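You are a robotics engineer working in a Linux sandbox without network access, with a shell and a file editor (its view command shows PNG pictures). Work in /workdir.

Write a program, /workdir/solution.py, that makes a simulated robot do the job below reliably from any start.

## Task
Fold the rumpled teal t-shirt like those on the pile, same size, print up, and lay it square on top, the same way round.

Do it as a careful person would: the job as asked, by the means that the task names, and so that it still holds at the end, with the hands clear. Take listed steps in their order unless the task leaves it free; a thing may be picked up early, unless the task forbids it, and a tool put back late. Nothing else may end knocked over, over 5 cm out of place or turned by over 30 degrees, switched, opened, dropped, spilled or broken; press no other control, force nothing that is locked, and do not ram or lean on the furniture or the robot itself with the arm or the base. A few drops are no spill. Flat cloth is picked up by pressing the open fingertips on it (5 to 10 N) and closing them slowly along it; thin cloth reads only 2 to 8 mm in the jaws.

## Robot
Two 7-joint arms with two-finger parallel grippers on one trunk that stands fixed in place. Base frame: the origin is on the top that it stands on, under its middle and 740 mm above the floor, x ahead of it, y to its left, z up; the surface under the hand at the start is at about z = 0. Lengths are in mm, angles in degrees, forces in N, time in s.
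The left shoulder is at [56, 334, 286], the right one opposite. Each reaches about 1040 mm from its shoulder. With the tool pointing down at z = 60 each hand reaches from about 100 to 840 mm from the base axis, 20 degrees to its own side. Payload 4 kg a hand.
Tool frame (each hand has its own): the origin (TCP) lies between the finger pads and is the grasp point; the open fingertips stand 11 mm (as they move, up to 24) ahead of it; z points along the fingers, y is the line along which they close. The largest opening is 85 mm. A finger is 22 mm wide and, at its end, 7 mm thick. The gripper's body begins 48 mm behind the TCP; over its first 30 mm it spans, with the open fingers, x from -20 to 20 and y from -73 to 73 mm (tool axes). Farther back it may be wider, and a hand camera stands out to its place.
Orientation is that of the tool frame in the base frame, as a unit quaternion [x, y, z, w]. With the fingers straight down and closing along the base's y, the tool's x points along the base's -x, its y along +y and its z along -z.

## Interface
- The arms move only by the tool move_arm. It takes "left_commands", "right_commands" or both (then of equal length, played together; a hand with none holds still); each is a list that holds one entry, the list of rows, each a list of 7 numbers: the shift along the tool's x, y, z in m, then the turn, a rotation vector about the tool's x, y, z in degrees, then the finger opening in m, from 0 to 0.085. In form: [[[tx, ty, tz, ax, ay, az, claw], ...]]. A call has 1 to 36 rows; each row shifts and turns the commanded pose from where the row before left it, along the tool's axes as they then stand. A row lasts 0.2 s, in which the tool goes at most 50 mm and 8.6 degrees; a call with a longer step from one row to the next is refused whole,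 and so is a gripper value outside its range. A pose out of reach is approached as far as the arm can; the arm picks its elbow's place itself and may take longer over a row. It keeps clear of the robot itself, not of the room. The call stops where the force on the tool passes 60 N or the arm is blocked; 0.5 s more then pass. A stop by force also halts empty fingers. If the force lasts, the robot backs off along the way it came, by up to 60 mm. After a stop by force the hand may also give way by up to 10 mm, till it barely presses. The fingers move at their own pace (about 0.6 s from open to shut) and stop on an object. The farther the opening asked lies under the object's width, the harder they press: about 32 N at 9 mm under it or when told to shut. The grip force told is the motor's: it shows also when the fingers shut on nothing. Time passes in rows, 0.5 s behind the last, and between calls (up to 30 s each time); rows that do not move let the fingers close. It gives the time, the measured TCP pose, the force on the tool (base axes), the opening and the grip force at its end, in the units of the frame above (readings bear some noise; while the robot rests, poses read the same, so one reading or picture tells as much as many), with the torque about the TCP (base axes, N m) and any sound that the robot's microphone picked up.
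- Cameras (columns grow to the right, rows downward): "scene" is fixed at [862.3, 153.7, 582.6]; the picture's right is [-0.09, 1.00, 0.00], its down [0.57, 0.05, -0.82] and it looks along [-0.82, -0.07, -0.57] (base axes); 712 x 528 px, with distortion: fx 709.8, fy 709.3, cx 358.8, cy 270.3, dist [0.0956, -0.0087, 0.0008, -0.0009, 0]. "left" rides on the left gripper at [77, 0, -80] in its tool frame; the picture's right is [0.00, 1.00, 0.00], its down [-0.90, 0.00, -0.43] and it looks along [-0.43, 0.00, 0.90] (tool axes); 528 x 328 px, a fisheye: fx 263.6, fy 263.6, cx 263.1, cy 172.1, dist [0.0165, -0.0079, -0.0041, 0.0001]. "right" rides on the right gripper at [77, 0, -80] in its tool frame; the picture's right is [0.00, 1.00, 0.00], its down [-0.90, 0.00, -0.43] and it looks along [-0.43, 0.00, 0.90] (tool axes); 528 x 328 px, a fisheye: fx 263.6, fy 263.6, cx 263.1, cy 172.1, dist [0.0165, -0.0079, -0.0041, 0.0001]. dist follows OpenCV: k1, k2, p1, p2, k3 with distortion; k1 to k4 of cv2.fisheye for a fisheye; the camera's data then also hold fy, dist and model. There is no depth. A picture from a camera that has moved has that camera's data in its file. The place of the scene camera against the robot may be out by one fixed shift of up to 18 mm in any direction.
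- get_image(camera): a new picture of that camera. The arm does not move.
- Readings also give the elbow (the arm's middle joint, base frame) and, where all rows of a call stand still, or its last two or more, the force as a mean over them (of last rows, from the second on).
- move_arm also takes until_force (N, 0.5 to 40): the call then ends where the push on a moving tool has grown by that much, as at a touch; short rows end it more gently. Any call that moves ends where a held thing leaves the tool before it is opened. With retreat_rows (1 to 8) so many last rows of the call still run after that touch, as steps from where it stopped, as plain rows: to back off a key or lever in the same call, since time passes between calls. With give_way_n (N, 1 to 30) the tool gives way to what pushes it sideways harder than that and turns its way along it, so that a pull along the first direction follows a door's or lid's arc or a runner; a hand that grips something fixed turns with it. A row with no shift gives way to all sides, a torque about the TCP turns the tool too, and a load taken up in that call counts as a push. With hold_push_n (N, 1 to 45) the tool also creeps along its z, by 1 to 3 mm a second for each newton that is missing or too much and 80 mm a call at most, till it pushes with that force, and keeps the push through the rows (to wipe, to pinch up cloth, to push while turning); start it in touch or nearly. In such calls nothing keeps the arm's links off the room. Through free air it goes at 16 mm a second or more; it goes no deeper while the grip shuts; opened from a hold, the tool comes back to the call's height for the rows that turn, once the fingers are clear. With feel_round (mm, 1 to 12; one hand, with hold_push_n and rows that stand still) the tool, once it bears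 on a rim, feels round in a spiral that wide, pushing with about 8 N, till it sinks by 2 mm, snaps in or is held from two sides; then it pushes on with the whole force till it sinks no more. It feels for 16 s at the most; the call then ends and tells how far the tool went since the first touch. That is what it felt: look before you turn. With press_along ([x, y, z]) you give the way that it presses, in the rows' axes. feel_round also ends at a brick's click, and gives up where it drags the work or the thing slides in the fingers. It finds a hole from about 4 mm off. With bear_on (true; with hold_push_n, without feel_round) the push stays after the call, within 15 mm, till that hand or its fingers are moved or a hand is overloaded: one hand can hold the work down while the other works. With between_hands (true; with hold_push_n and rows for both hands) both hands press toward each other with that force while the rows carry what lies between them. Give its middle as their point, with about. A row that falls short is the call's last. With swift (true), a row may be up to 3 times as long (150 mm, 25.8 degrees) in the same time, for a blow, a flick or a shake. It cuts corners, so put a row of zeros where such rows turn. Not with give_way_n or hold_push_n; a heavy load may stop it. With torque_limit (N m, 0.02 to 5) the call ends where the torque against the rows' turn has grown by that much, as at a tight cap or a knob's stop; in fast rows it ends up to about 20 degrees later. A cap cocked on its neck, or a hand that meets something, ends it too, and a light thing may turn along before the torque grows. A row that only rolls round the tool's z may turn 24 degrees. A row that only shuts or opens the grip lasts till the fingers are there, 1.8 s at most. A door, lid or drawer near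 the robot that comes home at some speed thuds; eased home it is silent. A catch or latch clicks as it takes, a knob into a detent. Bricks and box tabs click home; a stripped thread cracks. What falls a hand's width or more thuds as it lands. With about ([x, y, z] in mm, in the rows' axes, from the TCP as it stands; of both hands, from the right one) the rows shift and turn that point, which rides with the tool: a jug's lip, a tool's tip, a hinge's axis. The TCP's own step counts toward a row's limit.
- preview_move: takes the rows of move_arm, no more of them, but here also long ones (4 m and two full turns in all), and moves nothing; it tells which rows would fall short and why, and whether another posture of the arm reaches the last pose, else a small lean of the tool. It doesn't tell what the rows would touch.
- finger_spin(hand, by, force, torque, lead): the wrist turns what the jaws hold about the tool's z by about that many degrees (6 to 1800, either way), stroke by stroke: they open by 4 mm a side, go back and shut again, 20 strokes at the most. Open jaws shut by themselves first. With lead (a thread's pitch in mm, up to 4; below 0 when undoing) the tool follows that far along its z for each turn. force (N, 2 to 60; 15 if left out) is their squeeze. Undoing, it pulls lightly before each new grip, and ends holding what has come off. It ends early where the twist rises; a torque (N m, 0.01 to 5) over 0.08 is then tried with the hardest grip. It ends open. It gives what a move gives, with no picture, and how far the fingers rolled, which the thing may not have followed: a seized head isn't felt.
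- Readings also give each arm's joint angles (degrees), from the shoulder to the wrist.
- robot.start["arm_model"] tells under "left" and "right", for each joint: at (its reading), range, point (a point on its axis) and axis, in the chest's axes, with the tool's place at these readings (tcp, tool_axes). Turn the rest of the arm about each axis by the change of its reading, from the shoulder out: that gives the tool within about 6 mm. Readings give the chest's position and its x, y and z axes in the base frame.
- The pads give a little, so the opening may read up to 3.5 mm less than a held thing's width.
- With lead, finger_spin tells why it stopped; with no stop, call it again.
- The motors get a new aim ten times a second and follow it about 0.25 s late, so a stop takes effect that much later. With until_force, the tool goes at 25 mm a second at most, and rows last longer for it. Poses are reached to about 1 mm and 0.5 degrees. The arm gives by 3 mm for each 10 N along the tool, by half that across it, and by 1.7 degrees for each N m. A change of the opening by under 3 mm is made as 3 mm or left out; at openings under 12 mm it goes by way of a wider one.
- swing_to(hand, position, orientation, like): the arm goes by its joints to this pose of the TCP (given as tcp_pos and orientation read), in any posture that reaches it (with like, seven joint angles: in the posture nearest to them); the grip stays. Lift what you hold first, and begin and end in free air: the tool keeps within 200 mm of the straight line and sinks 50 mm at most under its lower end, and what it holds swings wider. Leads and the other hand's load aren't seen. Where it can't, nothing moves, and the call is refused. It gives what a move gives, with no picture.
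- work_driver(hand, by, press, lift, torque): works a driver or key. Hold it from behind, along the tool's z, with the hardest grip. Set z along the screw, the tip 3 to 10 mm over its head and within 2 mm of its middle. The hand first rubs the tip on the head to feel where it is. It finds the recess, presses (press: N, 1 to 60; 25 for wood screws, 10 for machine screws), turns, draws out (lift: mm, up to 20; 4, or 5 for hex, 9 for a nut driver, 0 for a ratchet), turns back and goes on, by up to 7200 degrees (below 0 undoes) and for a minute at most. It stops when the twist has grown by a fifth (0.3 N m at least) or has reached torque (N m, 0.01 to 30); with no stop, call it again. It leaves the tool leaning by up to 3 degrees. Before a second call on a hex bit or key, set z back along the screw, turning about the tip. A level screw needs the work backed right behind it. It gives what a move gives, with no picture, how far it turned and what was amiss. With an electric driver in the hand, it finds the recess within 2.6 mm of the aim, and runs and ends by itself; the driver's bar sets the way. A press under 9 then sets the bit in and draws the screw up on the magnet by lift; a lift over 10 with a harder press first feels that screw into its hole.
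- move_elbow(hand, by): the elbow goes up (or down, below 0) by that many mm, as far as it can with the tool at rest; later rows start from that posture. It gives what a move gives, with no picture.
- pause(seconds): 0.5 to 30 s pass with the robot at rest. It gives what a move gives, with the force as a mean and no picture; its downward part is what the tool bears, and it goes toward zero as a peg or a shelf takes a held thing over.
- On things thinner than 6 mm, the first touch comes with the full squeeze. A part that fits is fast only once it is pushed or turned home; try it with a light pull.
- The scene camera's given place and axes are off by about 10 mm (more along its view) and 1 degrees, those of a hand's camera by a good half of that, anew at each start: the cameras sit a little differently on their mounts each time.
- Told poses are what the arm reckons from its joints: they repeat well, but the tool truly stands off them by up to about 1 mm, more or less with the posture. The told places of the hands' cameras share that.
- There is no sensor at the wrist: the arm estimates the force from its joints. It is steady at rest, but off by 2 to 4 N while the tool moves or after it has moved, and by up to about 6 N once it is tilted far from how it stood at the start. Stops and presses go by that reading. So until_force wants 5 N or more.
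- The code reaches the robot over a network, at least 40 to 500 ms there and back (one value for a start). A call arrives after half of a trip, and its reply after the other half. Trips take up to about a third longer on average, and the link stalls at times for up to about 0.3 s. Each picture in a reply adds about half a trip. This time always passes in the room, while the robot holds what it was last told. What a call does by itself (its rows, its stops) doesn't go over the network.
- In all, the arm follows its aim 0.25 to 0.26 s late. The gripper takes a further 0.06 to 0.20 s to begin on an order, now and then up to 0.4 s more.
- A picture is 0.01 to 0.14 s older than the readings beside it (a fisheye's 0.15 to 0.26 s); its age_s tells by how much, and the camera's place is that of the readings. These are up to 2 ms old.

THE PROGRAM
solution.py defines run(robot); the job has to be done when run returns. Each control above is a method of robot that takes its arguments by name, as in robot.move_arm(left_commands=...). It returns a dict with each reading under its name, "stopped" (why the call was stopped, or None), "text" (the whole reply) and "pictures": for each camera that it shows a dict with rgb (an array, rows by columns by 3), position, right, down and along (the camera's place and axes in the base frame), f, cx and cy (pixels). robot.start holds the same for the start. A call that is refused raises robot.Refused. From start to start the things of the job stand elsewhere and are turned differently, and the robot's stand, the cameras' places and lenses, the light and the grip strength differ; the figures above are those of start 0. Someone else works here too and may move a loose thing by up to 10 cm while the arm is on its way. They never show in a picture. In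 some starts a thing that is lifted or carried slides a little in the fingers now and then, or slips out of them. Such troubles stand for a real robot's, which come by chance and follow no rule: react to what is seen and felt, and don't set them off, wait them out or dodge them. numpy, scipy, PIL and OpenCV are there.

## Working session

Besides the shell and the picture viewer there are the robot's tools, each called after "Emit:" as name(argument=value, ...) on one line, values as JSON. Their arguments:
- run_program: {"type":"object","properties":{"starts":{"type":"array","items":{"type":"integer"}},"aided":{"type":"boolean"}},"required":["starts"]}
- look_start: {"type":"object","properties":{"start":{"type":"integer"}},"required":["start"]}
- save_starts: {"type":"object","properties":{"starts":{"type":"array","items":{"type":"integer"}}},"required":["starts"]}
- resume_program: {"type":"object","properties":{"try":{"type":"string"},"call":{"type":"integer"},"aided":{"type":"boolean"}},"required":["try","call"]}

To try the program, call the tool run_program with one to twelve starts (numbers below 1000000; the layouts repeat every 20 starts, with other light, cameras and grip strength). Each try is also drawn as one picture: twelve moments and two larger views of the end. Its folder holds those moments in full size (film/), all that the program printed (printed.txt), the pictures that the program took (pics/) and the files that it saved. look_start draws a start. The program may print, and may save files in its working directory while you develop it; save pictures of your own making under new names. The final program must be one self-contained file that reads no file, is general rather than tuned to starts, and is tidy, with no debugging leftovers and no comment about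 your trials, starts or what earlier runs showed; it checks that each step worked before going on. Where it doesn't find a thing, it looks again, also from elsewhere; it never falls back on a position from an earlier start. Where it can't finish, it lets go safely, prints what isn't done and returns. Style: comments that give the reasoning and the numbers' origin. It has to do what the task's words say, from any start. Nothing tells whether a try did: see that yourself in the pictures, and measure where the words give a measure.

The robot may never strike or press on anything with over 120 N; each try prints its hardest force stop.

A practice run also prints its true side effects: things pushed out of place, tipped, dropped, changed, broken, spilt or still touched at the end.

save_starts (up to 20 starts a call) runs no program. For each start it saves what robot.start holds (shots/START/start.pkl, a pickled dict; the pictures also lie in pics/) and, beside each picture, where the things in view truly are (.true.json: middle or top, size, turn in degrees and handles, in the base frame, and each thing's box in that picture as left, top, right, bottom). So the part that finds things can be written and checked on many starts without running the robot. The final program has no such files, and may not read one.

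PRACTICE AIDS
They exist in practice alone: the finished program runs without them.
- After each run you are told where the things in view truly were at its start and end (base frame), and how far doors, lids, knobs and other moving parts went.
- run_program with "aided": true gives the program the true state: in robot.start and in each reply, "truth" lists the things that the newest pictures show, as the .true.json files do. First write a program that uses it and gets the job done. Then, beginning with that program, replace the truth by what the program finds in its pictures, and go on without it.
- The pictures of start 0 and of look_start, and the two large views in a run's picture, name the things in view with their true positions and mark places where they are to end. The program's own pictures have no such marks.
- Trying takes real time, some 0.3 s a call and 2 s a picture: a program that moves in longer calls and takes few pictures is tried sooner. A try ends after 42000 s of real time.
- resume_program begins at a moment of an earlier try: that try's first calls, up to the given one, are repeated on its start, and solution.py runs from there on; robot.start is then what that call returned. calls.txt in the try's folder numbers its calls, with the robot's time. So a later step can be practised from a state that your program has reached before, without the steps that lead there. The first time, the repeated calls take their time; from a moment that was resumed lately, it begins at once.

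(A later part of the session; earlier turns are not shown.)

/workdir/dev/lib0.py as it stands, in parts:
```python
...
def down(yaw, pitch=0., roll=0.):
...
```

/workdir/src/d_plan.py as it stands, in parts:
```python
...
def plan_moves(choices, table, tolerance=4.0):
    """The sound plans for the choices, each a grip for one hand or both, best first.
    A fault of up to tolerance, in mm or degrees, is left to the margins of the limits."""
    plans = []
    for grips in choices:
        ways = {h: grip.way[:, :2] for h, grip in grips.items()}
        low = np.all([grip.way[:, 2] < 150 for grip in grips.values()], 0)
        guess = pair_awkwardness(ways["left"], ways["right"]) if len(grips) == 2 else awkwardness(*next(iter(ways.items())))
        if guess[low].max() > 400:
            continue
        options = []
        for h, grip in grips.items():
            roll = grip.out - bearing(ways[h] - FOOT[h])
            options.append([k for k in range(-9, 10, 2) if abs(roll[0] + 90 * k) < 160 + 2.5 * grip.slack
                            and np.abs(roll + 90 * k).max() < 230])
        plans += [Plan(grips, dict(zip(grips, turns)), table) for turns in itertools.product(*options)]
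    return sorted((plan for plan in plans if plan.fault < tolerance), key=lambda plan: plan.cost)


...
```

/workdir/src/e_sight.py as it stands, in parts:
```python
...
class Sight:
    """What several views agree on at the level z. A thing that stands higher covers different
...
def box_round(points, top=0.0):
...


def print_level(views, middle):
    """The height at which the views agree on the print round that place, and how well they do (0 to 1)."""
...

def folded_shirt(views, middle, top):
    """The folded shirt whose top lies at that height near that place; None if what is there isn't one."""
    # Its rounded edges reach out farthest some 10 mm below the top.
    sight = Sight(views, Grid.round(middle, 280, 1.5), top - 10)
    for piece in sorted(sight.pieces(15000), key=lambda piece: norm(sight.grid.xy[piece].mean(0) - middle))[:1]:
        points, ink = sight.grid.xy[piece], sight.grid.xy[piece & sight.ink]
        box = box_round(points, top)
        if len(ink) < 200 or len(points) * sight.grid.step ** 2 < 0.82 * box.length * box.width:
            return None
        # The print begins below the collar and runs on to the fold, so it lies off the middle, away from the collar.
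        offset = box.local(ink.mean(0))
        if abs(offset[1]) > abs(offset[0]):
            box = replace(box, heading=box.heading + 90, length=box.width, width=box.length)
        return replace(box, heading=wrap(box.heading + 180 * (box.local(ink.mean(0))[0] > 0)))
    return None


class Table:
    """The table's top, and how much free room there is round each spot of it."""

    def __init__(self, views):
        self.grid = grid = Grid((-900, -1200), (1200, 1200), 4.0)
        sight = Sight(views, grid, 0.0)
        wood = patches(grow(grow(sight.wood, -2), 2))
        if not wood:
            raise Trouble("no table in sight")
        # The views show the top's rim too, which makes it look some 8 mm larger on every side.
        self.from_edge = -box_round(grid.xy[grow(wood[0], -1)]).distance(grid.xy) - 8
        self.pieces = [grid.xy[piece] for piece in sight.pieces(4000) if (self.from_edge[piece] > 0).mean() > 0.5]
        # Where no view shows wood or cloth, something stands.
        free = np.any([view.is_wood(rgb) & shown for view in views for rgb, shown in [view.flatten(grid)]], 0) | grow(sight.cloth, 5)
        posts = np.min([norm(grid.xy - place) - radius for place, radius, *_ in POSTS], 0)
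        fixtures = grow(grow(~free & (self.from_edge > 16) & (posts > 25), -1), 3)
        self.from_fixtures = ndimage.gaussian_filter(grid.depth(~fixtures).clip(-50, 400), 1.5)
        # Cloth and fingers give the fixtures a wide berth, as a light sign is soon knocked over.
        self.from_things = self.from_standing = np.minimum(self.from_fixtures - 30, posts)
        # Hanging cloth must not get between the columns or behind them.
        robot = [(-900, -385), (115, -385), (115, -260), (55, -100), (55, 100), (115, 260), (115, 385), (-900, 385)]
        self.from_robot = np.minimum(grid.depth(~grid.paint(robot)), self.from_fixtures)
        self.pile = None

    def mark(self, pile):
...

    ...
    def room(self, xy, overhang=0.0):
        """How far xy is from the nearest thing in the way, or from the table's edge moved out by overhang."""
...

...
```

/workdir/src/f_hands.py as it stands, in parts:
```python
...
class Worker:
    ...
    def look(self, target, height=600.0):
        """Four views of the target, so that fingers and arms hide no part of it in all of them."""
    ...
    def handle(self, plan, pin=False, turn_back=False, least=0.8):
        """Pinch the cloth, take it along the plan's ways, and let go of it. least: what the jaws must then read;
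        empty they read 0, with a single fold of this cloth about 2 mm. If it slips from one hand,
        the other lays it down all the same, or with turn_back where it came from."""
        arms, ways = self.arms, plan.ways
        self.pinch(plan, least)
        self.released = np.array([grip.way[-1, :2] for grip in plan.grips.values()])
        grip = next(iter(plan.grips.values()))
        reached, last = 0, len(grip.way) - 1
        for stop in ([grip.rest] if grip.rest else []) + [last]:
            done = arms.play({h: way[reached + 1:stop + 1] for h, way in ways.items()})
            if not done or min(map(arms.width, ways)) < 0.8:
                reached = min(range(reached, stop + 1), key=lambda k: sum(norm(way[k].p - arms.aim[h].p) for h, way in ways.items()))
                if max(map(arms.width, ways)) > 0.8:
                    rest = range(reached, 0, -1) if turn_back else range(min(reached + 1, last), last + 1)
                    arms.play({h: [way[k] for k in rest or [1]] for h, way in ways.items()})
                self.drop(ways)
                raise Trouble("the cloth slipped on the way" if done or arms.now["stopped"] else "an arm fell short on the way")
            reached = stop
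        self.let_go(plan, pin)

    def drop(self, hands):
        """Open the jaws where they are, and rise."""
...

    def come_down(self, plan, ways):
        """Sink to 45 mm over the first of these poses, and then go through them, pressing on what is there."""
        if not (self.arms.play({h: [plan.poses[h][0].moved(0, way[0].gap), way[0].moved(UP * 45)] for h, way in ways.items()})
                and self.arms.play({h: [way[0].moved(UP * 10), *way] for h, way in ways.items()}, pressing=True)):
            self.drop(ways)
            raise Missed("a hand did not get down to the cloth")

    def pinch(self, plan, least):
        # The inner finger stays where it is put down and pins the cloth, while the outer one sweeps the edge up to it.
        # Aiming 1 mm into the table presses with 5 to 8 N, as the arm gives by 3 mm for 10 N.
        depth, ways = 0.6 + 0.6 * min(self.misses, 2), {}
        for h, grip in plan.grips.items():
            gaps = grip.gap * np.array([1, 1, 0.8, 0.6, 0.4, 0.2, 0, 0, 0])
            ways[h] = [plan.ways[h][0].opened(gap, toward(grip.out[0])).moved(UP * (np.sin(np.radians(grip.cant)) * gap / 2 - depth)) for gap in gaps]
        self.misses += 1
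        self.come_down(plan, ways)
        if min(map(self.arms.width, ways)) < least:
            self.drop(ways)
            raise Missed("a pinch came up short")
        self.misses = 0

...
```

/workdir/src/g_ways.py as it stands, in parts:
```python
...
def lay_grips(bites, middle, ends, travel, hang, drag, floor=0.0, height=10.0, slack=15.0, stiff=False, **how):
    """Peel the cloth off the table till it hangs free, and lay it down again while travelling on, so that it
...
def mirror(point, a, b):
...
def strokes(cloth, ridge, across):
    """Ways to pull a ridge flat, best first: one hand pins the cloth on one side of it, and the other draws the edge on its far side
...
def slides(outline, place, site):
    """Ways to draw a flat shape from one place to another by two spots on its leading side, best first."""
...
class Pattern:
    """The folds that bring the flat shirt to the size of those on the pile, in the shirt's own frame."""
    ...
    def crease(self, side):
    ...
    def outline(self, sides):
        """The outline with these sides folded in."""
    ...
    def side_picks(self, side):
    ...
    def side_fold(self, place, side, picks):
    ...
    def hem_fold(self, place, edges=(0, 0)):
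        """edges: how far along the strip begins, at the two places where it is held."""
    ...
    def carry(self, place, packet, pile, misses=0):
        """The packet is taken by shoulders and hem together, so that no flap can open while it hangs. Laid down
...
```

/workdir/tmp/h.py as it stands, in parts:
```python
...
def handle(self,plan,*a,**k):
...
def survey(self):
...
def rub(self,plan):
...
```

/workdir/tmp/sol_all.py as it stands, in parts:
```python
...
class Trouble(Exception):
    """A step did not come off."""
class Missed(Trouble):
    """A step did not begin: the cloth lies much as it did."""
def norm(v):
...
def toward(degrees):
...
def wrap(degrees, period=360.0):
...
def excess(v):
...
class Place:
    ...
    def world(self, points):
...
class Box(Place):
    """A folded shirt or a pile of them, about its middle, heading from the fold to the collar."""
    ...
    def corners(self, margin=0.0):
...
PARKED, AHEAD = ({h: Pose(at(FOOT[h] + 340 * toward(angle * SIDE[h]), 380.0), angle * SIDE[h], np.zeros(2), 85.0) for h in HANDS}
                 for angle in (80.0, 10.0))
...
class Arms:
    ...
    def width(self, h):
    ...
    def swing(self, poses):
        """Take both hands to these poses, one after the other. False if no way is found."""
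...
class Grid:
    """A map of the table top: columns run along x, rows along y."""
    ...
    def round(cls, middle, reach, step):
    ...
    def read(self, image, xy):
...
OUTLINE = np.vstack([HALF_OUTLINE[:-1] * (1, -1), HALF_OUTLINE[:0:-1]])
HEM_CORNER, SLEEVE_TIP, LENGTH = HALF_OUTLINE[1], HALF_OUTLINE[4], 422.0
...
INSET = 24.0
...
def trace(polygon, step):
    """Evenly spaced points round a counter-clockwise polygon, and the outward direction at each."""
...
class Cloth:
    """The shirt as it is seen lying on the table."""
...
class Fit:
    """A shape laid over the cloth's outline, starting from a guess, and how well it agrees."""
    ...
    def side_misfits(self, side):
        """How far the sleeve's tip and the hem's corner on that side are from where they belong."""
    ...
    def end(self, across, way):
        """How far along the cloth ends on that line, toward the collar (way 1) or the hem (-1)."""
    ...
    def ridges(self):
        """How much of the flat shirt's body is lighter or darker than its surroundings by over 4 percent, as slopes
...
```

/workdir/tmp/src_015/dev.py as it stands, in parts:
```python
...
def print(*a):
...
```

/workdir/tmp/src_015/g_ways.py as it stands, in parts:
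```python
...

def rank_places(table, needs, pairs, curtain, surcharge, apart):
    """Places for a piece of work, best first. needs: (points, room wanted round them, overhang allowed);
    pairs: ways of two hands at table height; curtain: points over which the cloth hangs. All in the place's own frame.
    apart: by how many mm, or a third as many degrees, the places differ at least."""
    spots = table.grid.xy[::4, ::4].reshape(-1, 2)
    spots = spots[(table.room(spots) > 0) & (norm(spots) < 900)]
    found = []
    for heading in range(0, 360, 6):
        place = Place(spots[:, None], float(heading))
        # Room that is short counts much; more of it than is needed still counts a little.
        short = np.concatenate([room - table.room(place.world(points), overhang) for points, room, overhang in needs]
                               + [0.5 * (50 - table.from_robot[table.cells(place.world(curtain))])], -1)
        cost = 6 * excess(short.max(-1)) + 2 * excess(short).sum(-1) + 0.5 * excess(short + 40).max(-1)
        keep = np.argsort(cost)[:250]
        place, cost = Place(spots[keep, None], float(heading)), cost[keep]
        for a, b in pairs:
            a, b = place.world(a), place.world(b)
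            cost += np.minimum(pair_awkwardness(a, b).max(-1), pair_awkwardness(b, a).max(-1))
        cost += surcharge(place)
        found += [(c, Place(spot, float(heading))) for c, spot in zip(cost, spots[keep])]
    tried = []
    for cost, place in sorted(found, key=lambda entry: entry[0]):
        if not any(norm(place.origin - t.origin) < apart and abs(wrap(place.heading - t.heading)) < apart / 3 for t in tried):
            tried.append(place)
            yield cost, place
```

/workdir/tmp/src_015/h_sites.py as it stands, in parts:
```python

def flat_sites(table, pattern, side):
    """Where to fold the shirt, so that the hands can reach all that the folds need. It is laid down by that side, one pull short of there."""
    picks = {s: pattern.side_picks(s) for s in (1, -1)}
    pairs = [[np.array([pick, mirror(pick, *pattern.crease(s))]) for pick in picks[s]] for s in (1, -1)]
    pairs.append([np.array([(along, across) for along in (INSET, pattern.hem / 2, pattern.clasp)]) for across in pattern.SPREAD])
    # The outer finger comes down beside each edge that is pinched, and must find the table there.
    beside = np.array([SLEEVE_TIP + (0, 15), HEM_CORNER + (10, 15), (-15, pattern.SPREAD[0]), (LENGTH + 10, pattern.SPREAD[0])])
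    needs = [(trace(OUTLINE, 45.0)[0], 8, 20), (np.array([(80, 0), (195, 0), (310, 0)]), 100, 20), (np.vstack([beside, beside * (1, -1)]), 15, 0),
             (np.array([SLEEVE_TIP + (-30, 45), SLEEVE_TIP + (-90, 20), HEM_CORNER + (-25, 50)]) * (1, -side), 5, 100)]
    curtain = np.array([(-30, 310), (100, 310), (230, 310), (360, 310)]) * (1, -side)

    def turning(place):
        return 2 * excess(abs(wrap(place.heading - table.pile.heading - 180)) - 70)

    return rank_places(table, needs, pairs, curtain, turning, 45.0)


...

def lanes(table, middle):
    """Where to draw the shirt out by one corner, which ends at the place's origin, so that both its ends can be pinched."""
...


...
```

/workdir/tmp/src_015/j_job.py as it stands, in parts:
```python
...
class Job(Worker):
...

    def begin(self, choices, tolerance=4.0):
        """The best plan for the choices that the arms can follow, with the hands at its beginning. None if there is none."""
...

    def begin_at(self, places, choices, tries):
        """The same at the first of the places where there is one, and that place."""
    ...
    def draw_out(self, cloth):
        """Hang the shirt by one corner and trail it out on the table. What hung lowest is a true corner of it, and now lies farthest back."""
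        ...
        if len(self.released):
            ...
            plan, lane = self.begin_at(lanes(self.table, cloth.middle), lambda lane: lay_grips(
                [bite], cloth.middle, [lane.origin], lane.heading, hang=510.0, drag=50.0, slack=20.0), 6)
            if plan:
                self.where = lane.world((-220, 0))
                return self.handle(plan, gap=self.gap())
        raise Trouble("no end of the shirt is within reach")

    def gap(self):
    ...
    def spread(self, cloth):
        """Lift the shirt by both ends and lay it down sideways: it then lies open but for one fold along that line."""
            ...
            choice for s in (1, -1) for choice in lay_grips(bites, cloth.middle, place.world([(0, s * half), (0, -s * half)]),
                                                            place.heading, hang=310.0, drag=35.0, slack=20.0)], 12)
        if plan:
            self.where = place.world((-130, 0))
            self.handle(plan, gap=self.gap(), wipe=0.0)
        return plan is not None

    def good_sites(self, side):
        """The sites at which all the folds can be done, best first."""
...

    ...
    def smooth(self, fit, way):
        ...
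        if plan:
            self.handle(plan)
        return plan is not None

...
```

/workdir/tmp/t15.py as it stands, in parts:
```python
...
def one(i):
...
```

```bash
cd /workdir; cat > tmp/ed.py <<'E'
def sub(f,a,b):
    f='/workdir/src/'+f if '/' not in f else f
    t=open(f).read(); assert t.count(a)==1,(f,a,t.count(a)); open(f,'w').write(t.replace(a,b))
def cut(f,a,b,new):
    f='/workdir/src/'+f if '/' not in f else f
    t=open(f).read(); i=t.index(a); j=t.index(b,i) if b else len(t); open(f,'w').write(t[:i]+new+t[j:])
E
cat > tmp/e1.py <<'E'
from ed import *
old=open('/workdir/tmp/src_015/g_ways.py').read(); rank=old[old.index('def rank_places'):]
f='h_sites.py'
sub(f,'def flat_sites(','# ---------------------------------------------------------------- where to work\n\n'+rank.rstrip()+'\n\n\ndef flat_sites(')
sub(f,'''        keep = np.argsort(cost)[:250]
''','''        cost += surcharge(place)
        keep = np.argsort(cost)[:250]
''')
sub(f,'''        cost += surcharge(place)
        found +=''','''        found +=''')
cut(f,'def flat_sites(','def lanes(','''def fold_sites(table, pattern, done, surcharge, apart, laid_by=0):
    """Where the hands may reach all that is left to fold once these sides are done. laid_by: the side by which the shirt is brought there."""
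    sides = [s for s in (1, -1) if s not in done]
    pairs = [[np.array([pick, mirror(pick, *pattern.crease(s))]) for pick in pattern.side_picks(s)] for s in sides]
    pairs.append([np.array([(along, across) for along in (INSET, pattern.hem / 2, pattern.hem)]) for across in pattern.SPREAD])
    # The outer finger comes down beside each edge that is pinched, and must find the table there.
    beside = [(along, across) for along in (-15, LENGTH + 10) for across in pattern.SPREAD]
    beside += [(corner + (0, 15)) * (1, s) for corner in (SLEEVE_TIP, HEM_CORNER) for s in sides]
    needs = [(trace(pattern.outline(done), 45.0)[0], 8, 20), (np.array([(80, 0), (195, 0), (310, 0)]), 100, 20), (np.array(beside), 15, 0)]
    curtain = np.array([(-30, 310), (100, 310), (230, 310), (360, 310)]) * (1, -laid_by)
    if laid_by:
        needs.append((np.array([SLEEVE_TIP + (-30, 45), SLEEVE_TIP + (-90, 20), HEM_CORNER + (-25, 50)]) * (1, -laid_by), 5, 100))
    # The packet turns over on its way to the pile; beyond that, the wrists can't turn it far.
    return rank_places(table, needs, pairs, curtain if laid_by else curtain[1:3],
                       lambda place: surcharge(place) + 2 * excess(abs(wrap(place.heading - table.pile.heading - 180)) - 70), apart)


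def site_cost(site, done, table, pattern):
    """How hard the folds that are left and the carry would be for a shirt lying there; infinite if none of them can come next."""
    def cost(choices):
        return min((plan.cost for plan in plan_moves(choices, table)), default=np.inf)

    sides = [cost(pattern.side_fold(site, s, site.world(pattern.side_picks(s)))) for s in (1, -1) if s not in done]
    if sides and min(sides) == np.inf:
        return np.inf
    last = cost(pattern.hem_fold(site))
    if last < np.inf:
        last += cost(pattern.carry(site, pattern.packet(site), table.pile))
    # A later step that is out of reach takes one more slide.
    return np.minimum([*sides, last], 50.0).sum() if sides else last


''')
sub('d_plan.py','''        if guess[low].max() > 400:
''','''        if guess[low].max() > 400 or any(h in ways and norm(ways[h][0] - spot) < 20 for h, spot in table.shunned):
''')
sub('e_sight.py','''        self.pile = None
''','''        # shunned: the hands and spots at which a hand has failed to take hold.
        self.pile, self.shunned = None, []
''')
f='f_hands.py'
sub(f,'''            self.drop(ways)
            raise Missed("a hand did not get down to the cloth")''','''            self.shun(plan, [h for h in ways if h + " hand" in self.arms.now["text"]] or ways)
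            self.drop(ways)
            raise Missed("a hand did not get down to the cloth")''')
sub(f,'''        if min(map(self.arms.width, ways)) < least:
            self.drop(ways)
''','''        empty = [h for h in ways if self.arms.width(h) < least]
        if empty:
            self.shun(plan, empty if self.misses > 2 else [])
            self.drop(ways)
''')
sub(f,'''    def come_down(self''','''    def shun(self, plan, hands):
        self.table.shunned += [(h, plan.grips[h].way[0, :2]) for h in hands]

    def come_down(self''')

f='j_job.py'
cut(f,'        found = []\n        for piece in self.table.pieces','    def begin(self','''        found = [entry for piece in self.table.pieces for entry in [folded_shirt(views, piece.mean(0))] if entry[1] is not None]
        if not found:
            raise Trouble("no pile of folded shirts in sight")
        self.table.mark(max(found, key=lambda entry: entry[0])[1])
        others = [piece for piece in self.table.pieces if self.table.pile.distance(piece.mean(0)) > 0]
        if not others:
            raise Trouble("no rumpled shirt in sight")
        self.where, self.sites = others[0].mean(0), {}
        self.measure_pile()
        self.pattern = Pattern(self.table.pile)

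    def measure_pile(self):
        """Look at the pile from near by. Gives the views."""
        views = self.look(self.table.pile.origin, 480.0)
        self.note_pile(folded_shirt(views, self.table.pile.origin)[1], 30.0, 0.0)
        return views

    def note_pile(self, box, tolerance, least):
        """Take the box for the pile if it is of the pile's size, and so not run together with other cloth, and has moved by at least so much."""
        pile = self.table.pile
        if box is not None and max(abs(box.length - pile.length), abs(box.width - pile.width)) < tolerance:
            if norm(box.corners() - pile.corners()).max() > least:
                print('PILE', box)
                self.table.mark(box)
                self.sites = {}

    def find(self, level=4.0):
        """Look at the shirt, and whether the pile is still in its place."""
        for _ in range(3):
            views = self.look(self.where)
            self.note_pile(folded_shirt(views, self.table.pile.origin, self.table.pile.top)[1], 12.0, 20.0)
            sight = Sight(views, Grid.round(self.where, 560, 2.0), level, self.table.pile)
            pieces = [piece for piece in sight.pieces(2500) if (self.table.room(sight.grid.xy[piece]) > -10).mean() > 0.3]
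            if not pieces:
                continue
            cloth, aimed = Cloth(sight, pieces[0]), self.where
            self.where = cloth.middle
            if norm(cloth.middle - aimed) < 170:
                return cloth
        raise Trouble("the shirt is not to be seen")

''')
sub(f,'''hang=510.0, drag=50.0, slack=20.0), 6)''','''hang=510.0, drag=50.0, slack=20.0, gap=self.gap()), 6)''')
sub(f,'return self.handle(plan, gap=self.gap())','return self.handle(plan)')
sub(f,'hang=310.0, drag=35.0, slack=20.0)], 12)','hang=310.0, drag=35.0, slack=20.0, gap=self.gap(), wipe=0.0)], 12)')
sub(f,'self.handle(plan, gap=self.gap(), wipe=0.0)','self.handle(plan)')
cut(f,'    def good_sites(self',None,'''    def rated(self, sites, done):
        """The first few sites at which the next fold can be done, best first."""
        found = []
        for cost, site in itertools.islice(sites, 16):
            key = (*site.origin, site.heading, *done)
            if key not in self.sites:
                self.sites[key] = site_cost(site, done, self.table, self.pattern)
            if np.isfinite(self.sites[key]):
                found.append((cost + 6 * self.sites[key], site))
            if len(found) == 7:
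                break
        return sorted(found, key=lambda entry: entry[0])

    def lay_flat(self, cloth, fit, side, to):
        """Lift the shirt by the sleeve and the hem of one side and trail it out where it is to be folded, with
        those corners on the side 'to' of it. If that is its other side, it has been turned over."""
        bites = [(pick, fit.place.heading + 90 * side) for pick in fit.side_picks(side)]
        if min(self.table.room(pick + 40 * toward(out)) for pick, out in bites) < 0:
            return False
        ends = self.pattern.side_picks(to)
        sites = self.rated(fold_sites(self.table, self.pattern, [], lambda place: 0.0, 45.0, to), [])
        plan, site = self.begin_at(sites, lambda site: lay_grips(
            bites, cloth.middle, site.world(ends), site.heading + 90 * to, hang=SLEEVE_TIP[1] + abs(ends[:, 1].mean()) + 10,
            drag=60.0, gap=self.gap(), wipe=12.0), 7)
        if plan:
            self.where = site.world((LENGTH / 2, 0))
            self.handle(plan)
        return plan is not None

    def rub_any(self, options):
        """Do the first of these rubs that the arms can. False if there is none."""
        plan = next(filter(None, map(self.begin, options)), None)
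        if plan:
            self.rub(plan)
        return plan is not None

    def open_up(self):
        """Work the shirt open till it lies flat and smooth, print down."""
        stroked = 0
        for _ in range(30):
            cloth = self.find()
            fit = cloth.fit(OUTLINE)[0]
            print_up = len(cloth.ink) * cloth.grid.step ** 2 > 500
            misfits = {s: fit.side_misfits(s) for s in (1, -1)}
            whole = fit.stray < 2000 and fit.missing < 9000 and all(sleeve < 45 and hem < 26 for sleeve, hem in misfits.values())
            print('fit', round(fit.score), fit.place, 'stray', fit.stray, 'missing', fit.missing, np.round(list(misfits.values())).tolist(), print_up, 'area', cloth.area, 'len', norm(np.subtract(*cloth.ends())), 'ridges', fit.ridges()[0] if fit.score > 900 else '')
            try:
                if whole and not print_up:
                    area, ridge, across = fit.ridges()
                    # A pleat shows as a ridge; cloth that is missing without one is folded under.
                    if area < 2500 + 900 * stroked and fit.missing < 2500:
                        return fit
                    if area > 2500 and stroked < 5 and self.rub_any(strokes(cloth, ridge, across)):
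                        stroked += 1
                        continue
                stroked = 0
                # The corners that were last held may have a tuck in them, which a pinch there would keep.
                sides = sorted((s for s in misfits if fit.score > 330 and misfits[s].max() < 52),
                               key=lambda s: misfits[s].sum() + 40 * np.all(norm(fit.side_picks(s)[:, None] - self.released).min(1, initial=999) < 50))
                if any(self.lay_flat(cloth, fit, s, s * turn) for turn in ((-1, 1) if print_up else (1, -1)) for s in sides):
                    continue
                if len(self.released) != 1 or norm(np.subtract(*cloth.ends())) < 440 or not self.spread(cloth):
                    self.draw_out(cloth)
            except Trouble as trouble:
                print(trouble)
        raise Trouble("the shirt would not lie flat")

    def slide(self, fit, done):
        """Slide the shirt a little way, to where the hands can reach its next fold. Gives its new place."""
        marks = np.array([(0, 150), (0, -150), (LENGTH, 150), (LENGTH, -150)])

        def distance(place):
            moved = norm(place.world(marks) - fit.place.world(marks)).max(-1)
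            return 0.7 * moved + 5 * excess(moved - 150) + 10 * excess(25 - moved)

        for _, site in self.rated(fold_sites(self.table, self.pattern, done, distance, 24.0), done):
            if self.rub_any(slides(self.pattern.outline(done), fit.place, site)):
                return site
        raise Trouble("the hands can't reach the next fold")

    def fold(self, fit):
        """Fold in both sides, then the hem up to the shoulders. Gives the shirt's place."""
        pattern, done = self.pattern, []
        for _ in range(10):
            place, plan = fit.place, None
            try:
                for side in (s for s in (1, -1) if s not in done):
                    plan = self.begin(pattern.side_fold(place, side, fit.side_picks(side)), 6.0)
                    if plan:
                        self.handle(plan)
                        done.append(side)
                        break
                if not plan and len(done) == 2 and plan_moves(pattern.carry(place, pattern.packet(place), self.table.pile), self.table):
                    plan = self.begin(pattern.hem_fold(place, [fit.end(across, -1) for across in pattern.SPREAD]), 6.0)
                    if plan:
                        self.handle(plan, pin=True, least=1.5)
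                        return place
                if not plan:
                    place = self.slide(fit, done)
            except Missed as missed:
                print(missed)
            self.where = place.world((LENGTH / 2, 0))
            fit = Fit(self.find(), pattern.outline(done), place)
            print('fold', done, round(fit.score), fit.place, 'stray', fit.stray, 'missing', fit.missing)
            if fit.stray > 1500 or fit.missing > 4000:
                raise Trouble("a side fold is not straight")
        raise Trouble("the folds did not come off")

    def stack(self, place):
        """Carry the packet to the pile."""
        pattern = self.pattern
        self.measure_pile()
        for _ in range(3):
            self.where = pattern.packet(place).origin
            local = place.local(self.find(10.0).edge)
            low, high = np.percentile(local, (4, 96), axis=0)
            packet = Box(place.world((low + high) / 2), place.heading, *(high - low), 20.0)
            print('packet', packet, local.min(0), local.max(0), 'hem', pattern.hem)
            if max(abs(packet.length - self.table.pile.length), abs(packet.width - self.table.pile.width)) > 20:
                raise Trouble("the folded shirt is not of the pile's size")
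            plan = self.begin(pattern.carry(place, packet, self.table.pile, self.misses), 10.0)
            if plan is None:
                raise Trouble("the hands can't carry the folded shirt to the pile")
            try:
                # The hem alone reads 3 mm, with the shoulders 5 or more.
                self.handle(plan, pin=True, turn_back=True, least=3.8)
                self.final = self.look(self.table.pile.origin, 480.0)
                return
            except Missed as missed:
                print(missed)
        raise Trouble("the folded shirt can't be picked up")

    def do(self):
        self.survey()
        for _ in range(2):
            fit = self.open_up()
            try:
                return self.stack(self.fold(fit))
            except Trouble as trouble:
                print(trouble)
        raise Trouble("the shirt is not folded")


def run(robot):
    job = Job(robot)
    try:
        job.do()
    except Trouble as trouble:
        print("Not done:", trouble)
    job.arms.swing(PARKED)
''')
cut('e_sight.py','def folded_shirt(','class Table:','''def folded_shirt(views, middle, top=None):
    """How well the views agree on a print near that place, and the folded shirt that bears it; None if what is there isn't one."""
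    top, agreement = print_level(views, middle) if top is None else (top, 1.0)
    # Its rounded edges reach out farthest some 10 mm below the top.
    sight = Sight(views, Grid.round(middle, 280, 1.5), top - 10)
    for piece in sorted(sight.pieces(15000), key=lambda piece: norm(sight.grid.xy[piece].mean(0) - middle))[:1]:
        points, ink = sight.grid.xy[piece], sight.grid.xy[piece & sight.ink]
        box = box_round(points, top)
        if len(ink) < 200 or len(points) * sight.grid.step ** 2 < 0.82 * box.length * box.width or box.distance(middle) > 20:
            break
        # The print begins below the collar and runs on to the fold, so it lies off the middle, away from the collar.
        offset = box.local(ink.mean(0))
        if abs(offset[1]) > abs(offset[0]):
            box = replace(box, heading=box.heading + 90, length=box.width, width=box.length)
        return agreement, replace(box, heading=wrap(box.heading + 180 * (box.local(ink.mean(0))[0] > 0)))
    return agreement, None


''')
E
cd tmp && python3 e1.py; cd ..; bash tmp/mk.sh tmp/h.py; export OMP_NUM_THREADS=1; time python3 tmp/t15.py 1 9 13 6
```

```text
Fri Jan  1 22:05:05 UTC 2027
1 | 7 1108 [76. 16.] 36 55 | 7 757 [236. 304.] 288 8 | spread 342 lane 28 t 81
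9 | 7 392 [108.  16.] 30 16 | 7 326 [444. 240.] 222 14 | spread 41 lane 19 t 84
13 | 7 680 [ 300. -432.] 96 62 | 7 667 [108. -96.] 330 57 | spread 18 lane 34 t 55
6 | 7 696 [ 156. -192.] 66 11 | 7 443 [188. 224.] 288 8 | spread 156 lane 19 t 87
real	2m53.398s
user	5m7.644s
sys	0m0.421s
```

```bash
cd /workdir && wc -l src/*.py dev/*.py && cat src/a_head.py src/b_body.py
```

```text
    88 src/a_head.py
   211 src/b_body.py
   163 src/c_views.py
   118 src/d_plan.py
    38 src/dev.py
   149 src/e_shirt.py
   138 src/e_sight.py
   107 src/f_hands.py
   143 src/g_ways.py
    79 src/h_sites.py
   255 src/j_job.py
    14 dev/common.py
    16 dev/e1.py
    16 dev/e10.py
    25 dev/e2.py
    16 dev/e3.py
    13 dev/e4.py
    10 dev/e5.py
    17 dev/e6.py
    73 dev/e7.py
    18 dev/e8.py
    32 dev/e9.py
    49 dev/hook.py
    82 dev/lib0.py
    52 dev/lib1.py
    24 dev/lib2.py
     9 dev/util.py
     6 dev/x1.py
  1961 total
"""Fold a rumpled t-shirt like those on the pile and lay it on top of them."""
import itertools
from dataclasses import dataclass, replace

import cv2
import numpy as np
from scipy import ndimage, optimize, spatial
from scipy.spatial.transform import Rotation

HANDS = ("left", "right")
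SIDE = {"left": 1, "right": -1}
OTHER = {"left": "right", "right": "left"}
UP = np.array([0.0, 0.0, 1.0])


class Trouble(Exception):
    """A step did not come off."""


class Missed(Trouble):
    """A step did not begin: the cloth lies much as it did."""


def norm(v):
    return np.sqrt((np.asarray(v) ** 2).sum(-1))


def dot(a, b):
    return (a * b).sum(-1)


def unit(v):
    return v / np.maximum(norm(v), 1e-9)[..., None]


def toward(degrees):
    return np.stack([np.cos(np.radians(degrees)), np.sin(np.radians(degrees))], -1)


def bearing(v):
    return np.degrees(np.arctan2(v[..., 1], v[..., 0]))


def wrap(degrees, period=360.0):
    return (degrees + period / 2) % period - period / 2


def left_of(v):
    return np.stack([-v[..., 1], v[..., 0]], -1)


def at(xy, z):
    xy = np.asarray(xy, float)[..., :2]
    return np.concatenate([xy, np.broadcast_to(z, xy.shape[:-1])[..., None]], -1)


def excess(v):
    return np.maximum(v, 0.0)


@dataclass
class Place:
    """A frame on the table: 'along' runs toward the heading, 'across' to the left of that."""
    origin: np.ndarray
    heading: float

    def world(self, points):
        points, way = np.asarray(points, float), toward(self.heading)
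        return self.origin + points[..., :1] * way + points[..., 1:2] * left_of(way)

    def local(self, xy):
        offset, way = np.asarray(xy, float)[..., :2] - self.origin, toward(self.heading)
        return np.stack([dot(offset, way), dot(offset, left_of(way))], -1)


@dataclass
class Box(Place):
    """A folded shirt or a pile of them, about its middle, heading from the fold to the collar."""
    length: float
    width: float
    top: float

    def corners(self, margin=0.0):
        return self.world(np.array([(1, 1), (-1, 1), (-1, -1), (1, -1)]) * (self.length / 2 + margin, self.width / 2 + margin))

    def distance(self, xy):
        over = np.abs(self.local(xy)) - (self.length / 2, self.width / 2)
        return norm(excess(over)) + np.minimum(over.max(-1), 0)


# ---------------------------------------------------------------- the robot's body

# From the arm model: where the arms stand, then shoulder height, upper arm, forearm, and wrist to TCP.
FOOT = {"left": np.array([60.0, 330.0]), "right": np.array([60.0, -330.0])}
SHOULDER_Z, UPPER_ARM, FOREARM, HAND = 286.0, 421.0, 314.0, 310.0
# Shut fingertips stand this far ahead of the TCP; they are 22 mm wide.
FINGERTIP, FINGER_HALF_WIDTH = 24.3, 11.0
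# Balls (x, y, z in tool axes, radius) round fingers, knuckles, body, plug, camera, wrist module and wrist.
HULL = np.array([(0, 22, -8, 20), (0, -22, -8, 20), (0, 35, -60, 26), (0, -35, -60, 26), (0, 0, -110, 46),
                 (-42, 0, -122, 20), (77, 0, -85, 26), (50, 0, -165, 46), (0, 0, -175, 50), (0, 0, -240, 52), (0, 0, -310, 62)], float)
# Three more balls lie along the forearm, up to the elbow, and two along the upper arm.
RADII = np.concatenate([HULL[:, 3], [60, 62, 70, 65, 62]])
# The arms' columns and the mast between them: (place, radius, height, the berth that the robot keeps from it).
POSTS = [(FOOT["left"], 52.0, 340.0, 30.0), (FOOT["right"], 52.0, 340.0, 30.0), (np.zeros(2), 52.0, 130.0, 6.0), (np.zeros(2), 32.0, 2000.0, 10.0)]


def tool_axes(heading, lean):
    """The tool's axes, as columns. heading: the side on which its camera rides; lean: the level
    direction in which the fingers point, as long as their angle from the plumb line. Takes arrays."""
    angle = np.radians(norm(lean))
    z = at(np.radians(lean) * np.sinc(angle / np.pi)[..., None], -np.cos(angle))
    level = at(toward(heading), 0.0)
    x = level - (dot(level, z) / (1 - z[..., 2]))[..., None] * (z - UP)
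    return np.stack([x, np.cross(z, x), z], -1)


@dataclass
class Pose:
    p: np.ndarray
    heading: float
    lean: np.ndarray
    gap: float

    def axes(self):
        return tool_axes(self.heading, self.lean)

    def posture(self, hand):
        return Posture(hand, self.p, self.heading, self.axes())

    def blend(self, other, s):
        return Pose(self.p + (other.p - self.p) * s, self.heading + (other.heading - self.heading) * s,
                    self.lean + (other.lean - self.lean) * s, self.gap + (other.gap - self.gap) * s)

    def moved(self, shift, gap=None):
        return replace(self, p=self.p + shift, gap=self.gap if gap is None else gap)

    def opened(self, gap, toward_moving):
        """These shut jaws opened so that one fingertip stays in its place, and the other goes off in about that direction."""
        axes = self.axes()
        line = at(unit(axes[:2, 1]) * np.sign(axes[:2, 1] @ toward_moving[:2]), 0.0)
        return self.moved(line * gap / 2 + axes[:, 2] * setback(gap), gap)


# An idle hand waits high up on its own side, or ahead of its column.
PARKED, AHEAD = ({h: Pose(at(FOOT[h] + 340 * toward(angle * SIDE[h]), 380.0), angle * SIDE[h], np.zeros(2), 85.0) for h in HANDS}
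                 for angle in (80.0, 10.0))


def setback(gap):
    """By how much the fingertips draw back as the jaws open: they swing on links of 57 mm."""
    return 56.9 - np.sqrt(57.15 ** 2 - (gap / 2 - 5.4) ** 2)


def tcp_for(tip, axes):
    """The TCP at which the shut fingertips are over the point tip, with their lower corner at its height."""
    return tip - FINGERTIP * axes[..., 2] + UP * FINGER_HALF_WIDTH * np.abs(axes[..., 2, :1])


class Posture:
    """How an arm stands, elbow up, with its tool in the given pose. Takes arrays."""

    def __init__(self, hand, p, heading, axes):
        self.hand = hand
        shoulder, fingers = at(FOOT[hand], SHOULDER_Z), axes[..., 2]
        wrist = p - HAND * fingers
        span = wrist - shoulder
        self.stretch, self.radius, azimuth = norm(span), norm(span[..., :2]), bearing(span)
        crook = np.arccos(np.clip((self.stretch ** 2 - UPPER_ARM ** 2 - FOREARM ** 2) / (2 * UPPER_ARM * FOREARM), -1, 1))
        tilt = np.arctan2(self.radius, span[..., 2]) - np.arctan2(FOREARM * np.sin(crook), UPPER_ARM + FOREARM * np.cos(crook))
        outward, sideways = toward(azimuth), at(toward(azimuth + 90), 0.0)
        elbow = shoulder + UPPER_ARM * at(outward * np.sin(tilt)[..., None], np.cos(tilt))
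        forearm = unit(wrist - elbow)
        hinge = unit(np.cross(forearm, fingers))
        self.bend = np.degrees(np.arccos(np.clip(dot(forearm, fingers), -1, 1)))
        self.twist = np.degrees(np.arctan2(dot(fingers, sideways), dot(fingers, np.cross(sideways, forearm))))
        roll = np.degrees(np.arctan2(dot(axes[..., 0], hinge), dot(axes[..., 0], np.cross(fingers, hinge))))
        # The heading counts whole turns, so that a way on which the last joint would wind up shows as such.
        self.roll = heading - azimuth + wrap(roll - heading + azimuth)
        self.plane = azimuth, np.degrees(tilt), np.degrees(crook)
        links = [wrist + (elbow - wrist) * s for s in (1 / 3, 2 / 3, 1)] + [shoulder + (elbow - shoulder) * s for s in (2 / 3, 1 / 3)]
        self.balls = np.concatenate([p[..., None, :] + HULL[:, :3] @ np.swapaxes(axes, -1, -2), np.stack(links, -2)], -2)

    def joints(self):
        (azimuth, tilt, crook), side = self.plane, SIDE[self.hand]
        return [float(q) for q in (-side * azimuth, tilt, 0, crook, side * self.twist, self.bend, -side * wrap(self.roll))]

    def faults(self, table):
        """By how many mm or degrees the pose breaks each of its limits. The elbow's range allows a stretch of
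        244 to 735 mm, the wrist bends 117 degrees and rolls 175; a straight wrist, or one over the shoulder,
        makes other joints whirl. The margins allow for the elbow's wandering off the top."""
        balls, hull = self.balls, len(HULL)
        overlaps = [RADII[2:] + 8 - balls[..., 2:, 2], RADII + 12 - table.over_pile(balls), RADII + 25 - table.over_fixtures(balls)]
        for place, radius, height, berth in POSTS:
            part = slice(hull) if place is FOOT[self.hand] else slice(None)
            gap = np.hypot(norm(balls[..., part, :2] - place), excess(balls[..., part, 2] - height + radius))
            overlaps.append(RADII[part] + radius + berth - gap)
        limits = [262 - self.stretch, self.stretch - 718, 150 - self.radius, 18 - self.bend, 2 * (self.bend - 108),
                  np.abs(self.roll) - 152, np.abs(self.twist) - 70, norm(excess(np.concatenate(overlaps, -1)))]
        return excess(np.stack(limits, -1))

    def clash(self, other):
        """By how many mm the two arms come too near each other."""
        apart = np.sqrt(excess(dot(self.balls, self.balls)[..., :, None] + dot(other.balls, other.balls)[..., None, :]
                               - 2 * self.balls @ np.swapaxes(other.balls, -1, -2)))
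        return np.sqrt((excess(RADII[:, None] + RADII + 12 - apart) ** 2).sum((-1, -2)))


class Arms:
    """Sends poses to the arms and keeps track of what each was last told."""

    def __init__(self, robot):
        self.robot, self.now, self.aim = robot, robot.start, {}
        for h in HANDS:
            self.sync(h, min(85.0, self.width(h)))

    def width(self, h):
        return self.now[h + "_gripper_width"]

    def sync(self, h, gap):
        axes = Rotation.from_quat(self.now[h + "_orientation"]).as_matrix()
        lean = unit(axes[:2, 2]) * np.degrees(np.arccos(np.clip(-axes[2, 2], -1, 1)))
        upright = Rotation.from_rotvec([-lean[1], lean[0], 0], degrees=True).as_matrix() @ axes
        near = self.aim[h].heading if h in self.aim else 0.0
        self.aim[h] = Pose(np.array(self.now[h + "_tcp_pos"], float), near + wrap(bearing(upright[:, 0]) - near), lean, gap)

    def chains(self, ways, pace=47.0, turn=8.0):
        """The ways (hand: poses) cut into steps that fit a row, both hands in time."""
        chains = {h: [self.aim[h]] for h in ways}
        for keys in zip(*ways.values()):
            legs = [(chains[h], chains[h][-1], key) for h, key in zip(ways, keys)]
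            count = int(np.ceil(max(max(norm(b.p - a.p) / pace, (abs(b.heading - a.heading) + norm(b.lean - a.lean)) / turn, 0.5)
                                    for _, a, b in legs)))
            for chain, a, b in legs:
                chain += [a.blend(b, (i + 1) / count) for i in range(count)]
        return chains

    @staticmethod
    def rows(chains, first=0):
        def row(a, b):
            back = a.axes().T
            spin = Rotation.from_matrix(back @ b.axes()).as_rotvec(degrees=True)
            return [float(v) for v in (*(back @ (b.p - a.p) / 1000), *spin, np.clip(b.gap, 0, 85) / 1000)]
        return {h + "_commands": [[row(a, b) for a, b in zip(chain[first:first + 36], chain[first + 1:])]]
                for h, chain in chains.items()}

    def can_play(self, ways):
        reply = self.robot.preview_move(**self.rows(self.chains(ways, pace=1000.0, turn=60.0)))
        return "every row is in reach" in reply["text"]

    def play(self, ways, pace=47.0, pressing=False):
        """Go through the poses. False if the move was cut short."""
        chains = self.chains(ways, pace)
        count = len(next(iter(chains.values()))) - 1
        for first in range(0, count, 36):
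            self.now = self.robot.move_arm(**self.rows(chains, first))
            short = bool(self.now["stopped"]) or "out of reach" in self.now["text"]
            for h, chain in chains.items():
                self.aim[h] = chain[min(first + 36, count)]
                # A hand that presses stands off its aim, and the next rows count from the aim.
                if short or not pressing:
                    self.sync(h, self.aim[h].gap)
            if short:
                return False
        return True

    def touch_down(self, hands, depth):
        """Sink by so much at most, till a hand presses lightly."""
        self.now = self.robot.move_arm(**self.rows(self.chains({h: [self.aim[h].moved(-UP * depth)] for h in hands}, pace=1.5)), until_force=5.0)
        for h in hands:
            self.sync(h, self.aim[h].gap)

    def swing_one(self, h, pose):
        """Go to the pose by the joints, and with the elbow up. False if no way is found."""
        try:
            self.now = self.robot.swing_to(hand=h, position=pose.p.tolist(), like=pose.posture(h).joints(),
                                           orientation=Rotation.from_matrix(pose.axes()).as_quat().tolist())
        except self.robot.Refused:
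            return False
        self.aim[h] = replace(pose, gap=self.aim[h].gap)
        self.sync(h, self.aim[h].gap)
        if self.now["stopped"] or norm(self.aim[h].p - pose.p) > 15:
            raise Trouble(f"the {h} arm was stopped on its way")
        return True

    def swing(self, poses):
        """Take both hands to these poses, one after the other. False if no way is found."""
        # The hand whose goal is farther from the other arm goes first, and so makes way.
        order = sorted(HANDS, key=lambda h: -norm(poses[h].posture(h).balls[:, None] - self.aim[OTHER[h]].posture(OTHER[h]).balls).min())
        for hands in (order, order[::-1]):
            if all(self.swing_one(h, poses[h]) for h in hands):
                return True
        # A swing keeps near the straight line and wide of the other arm. So go round by the front, stop short, and close in by rows.
        short = {h: poses[h].moved(at(70 * unit(poses[h].p - poses[OTHER[h]].p), 40.0)) for h in HANDS}
        for hands in (order, order[::-1]):
            for h in hands:
                self.swing_one(h, AHEAD[h])
            if all(self.swing_one(h, short[h]) for h in hands):
                return self.play({h: [replace(poses[h], gap=self.aim[h].gap)] for h in HANDS})
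        return False
```

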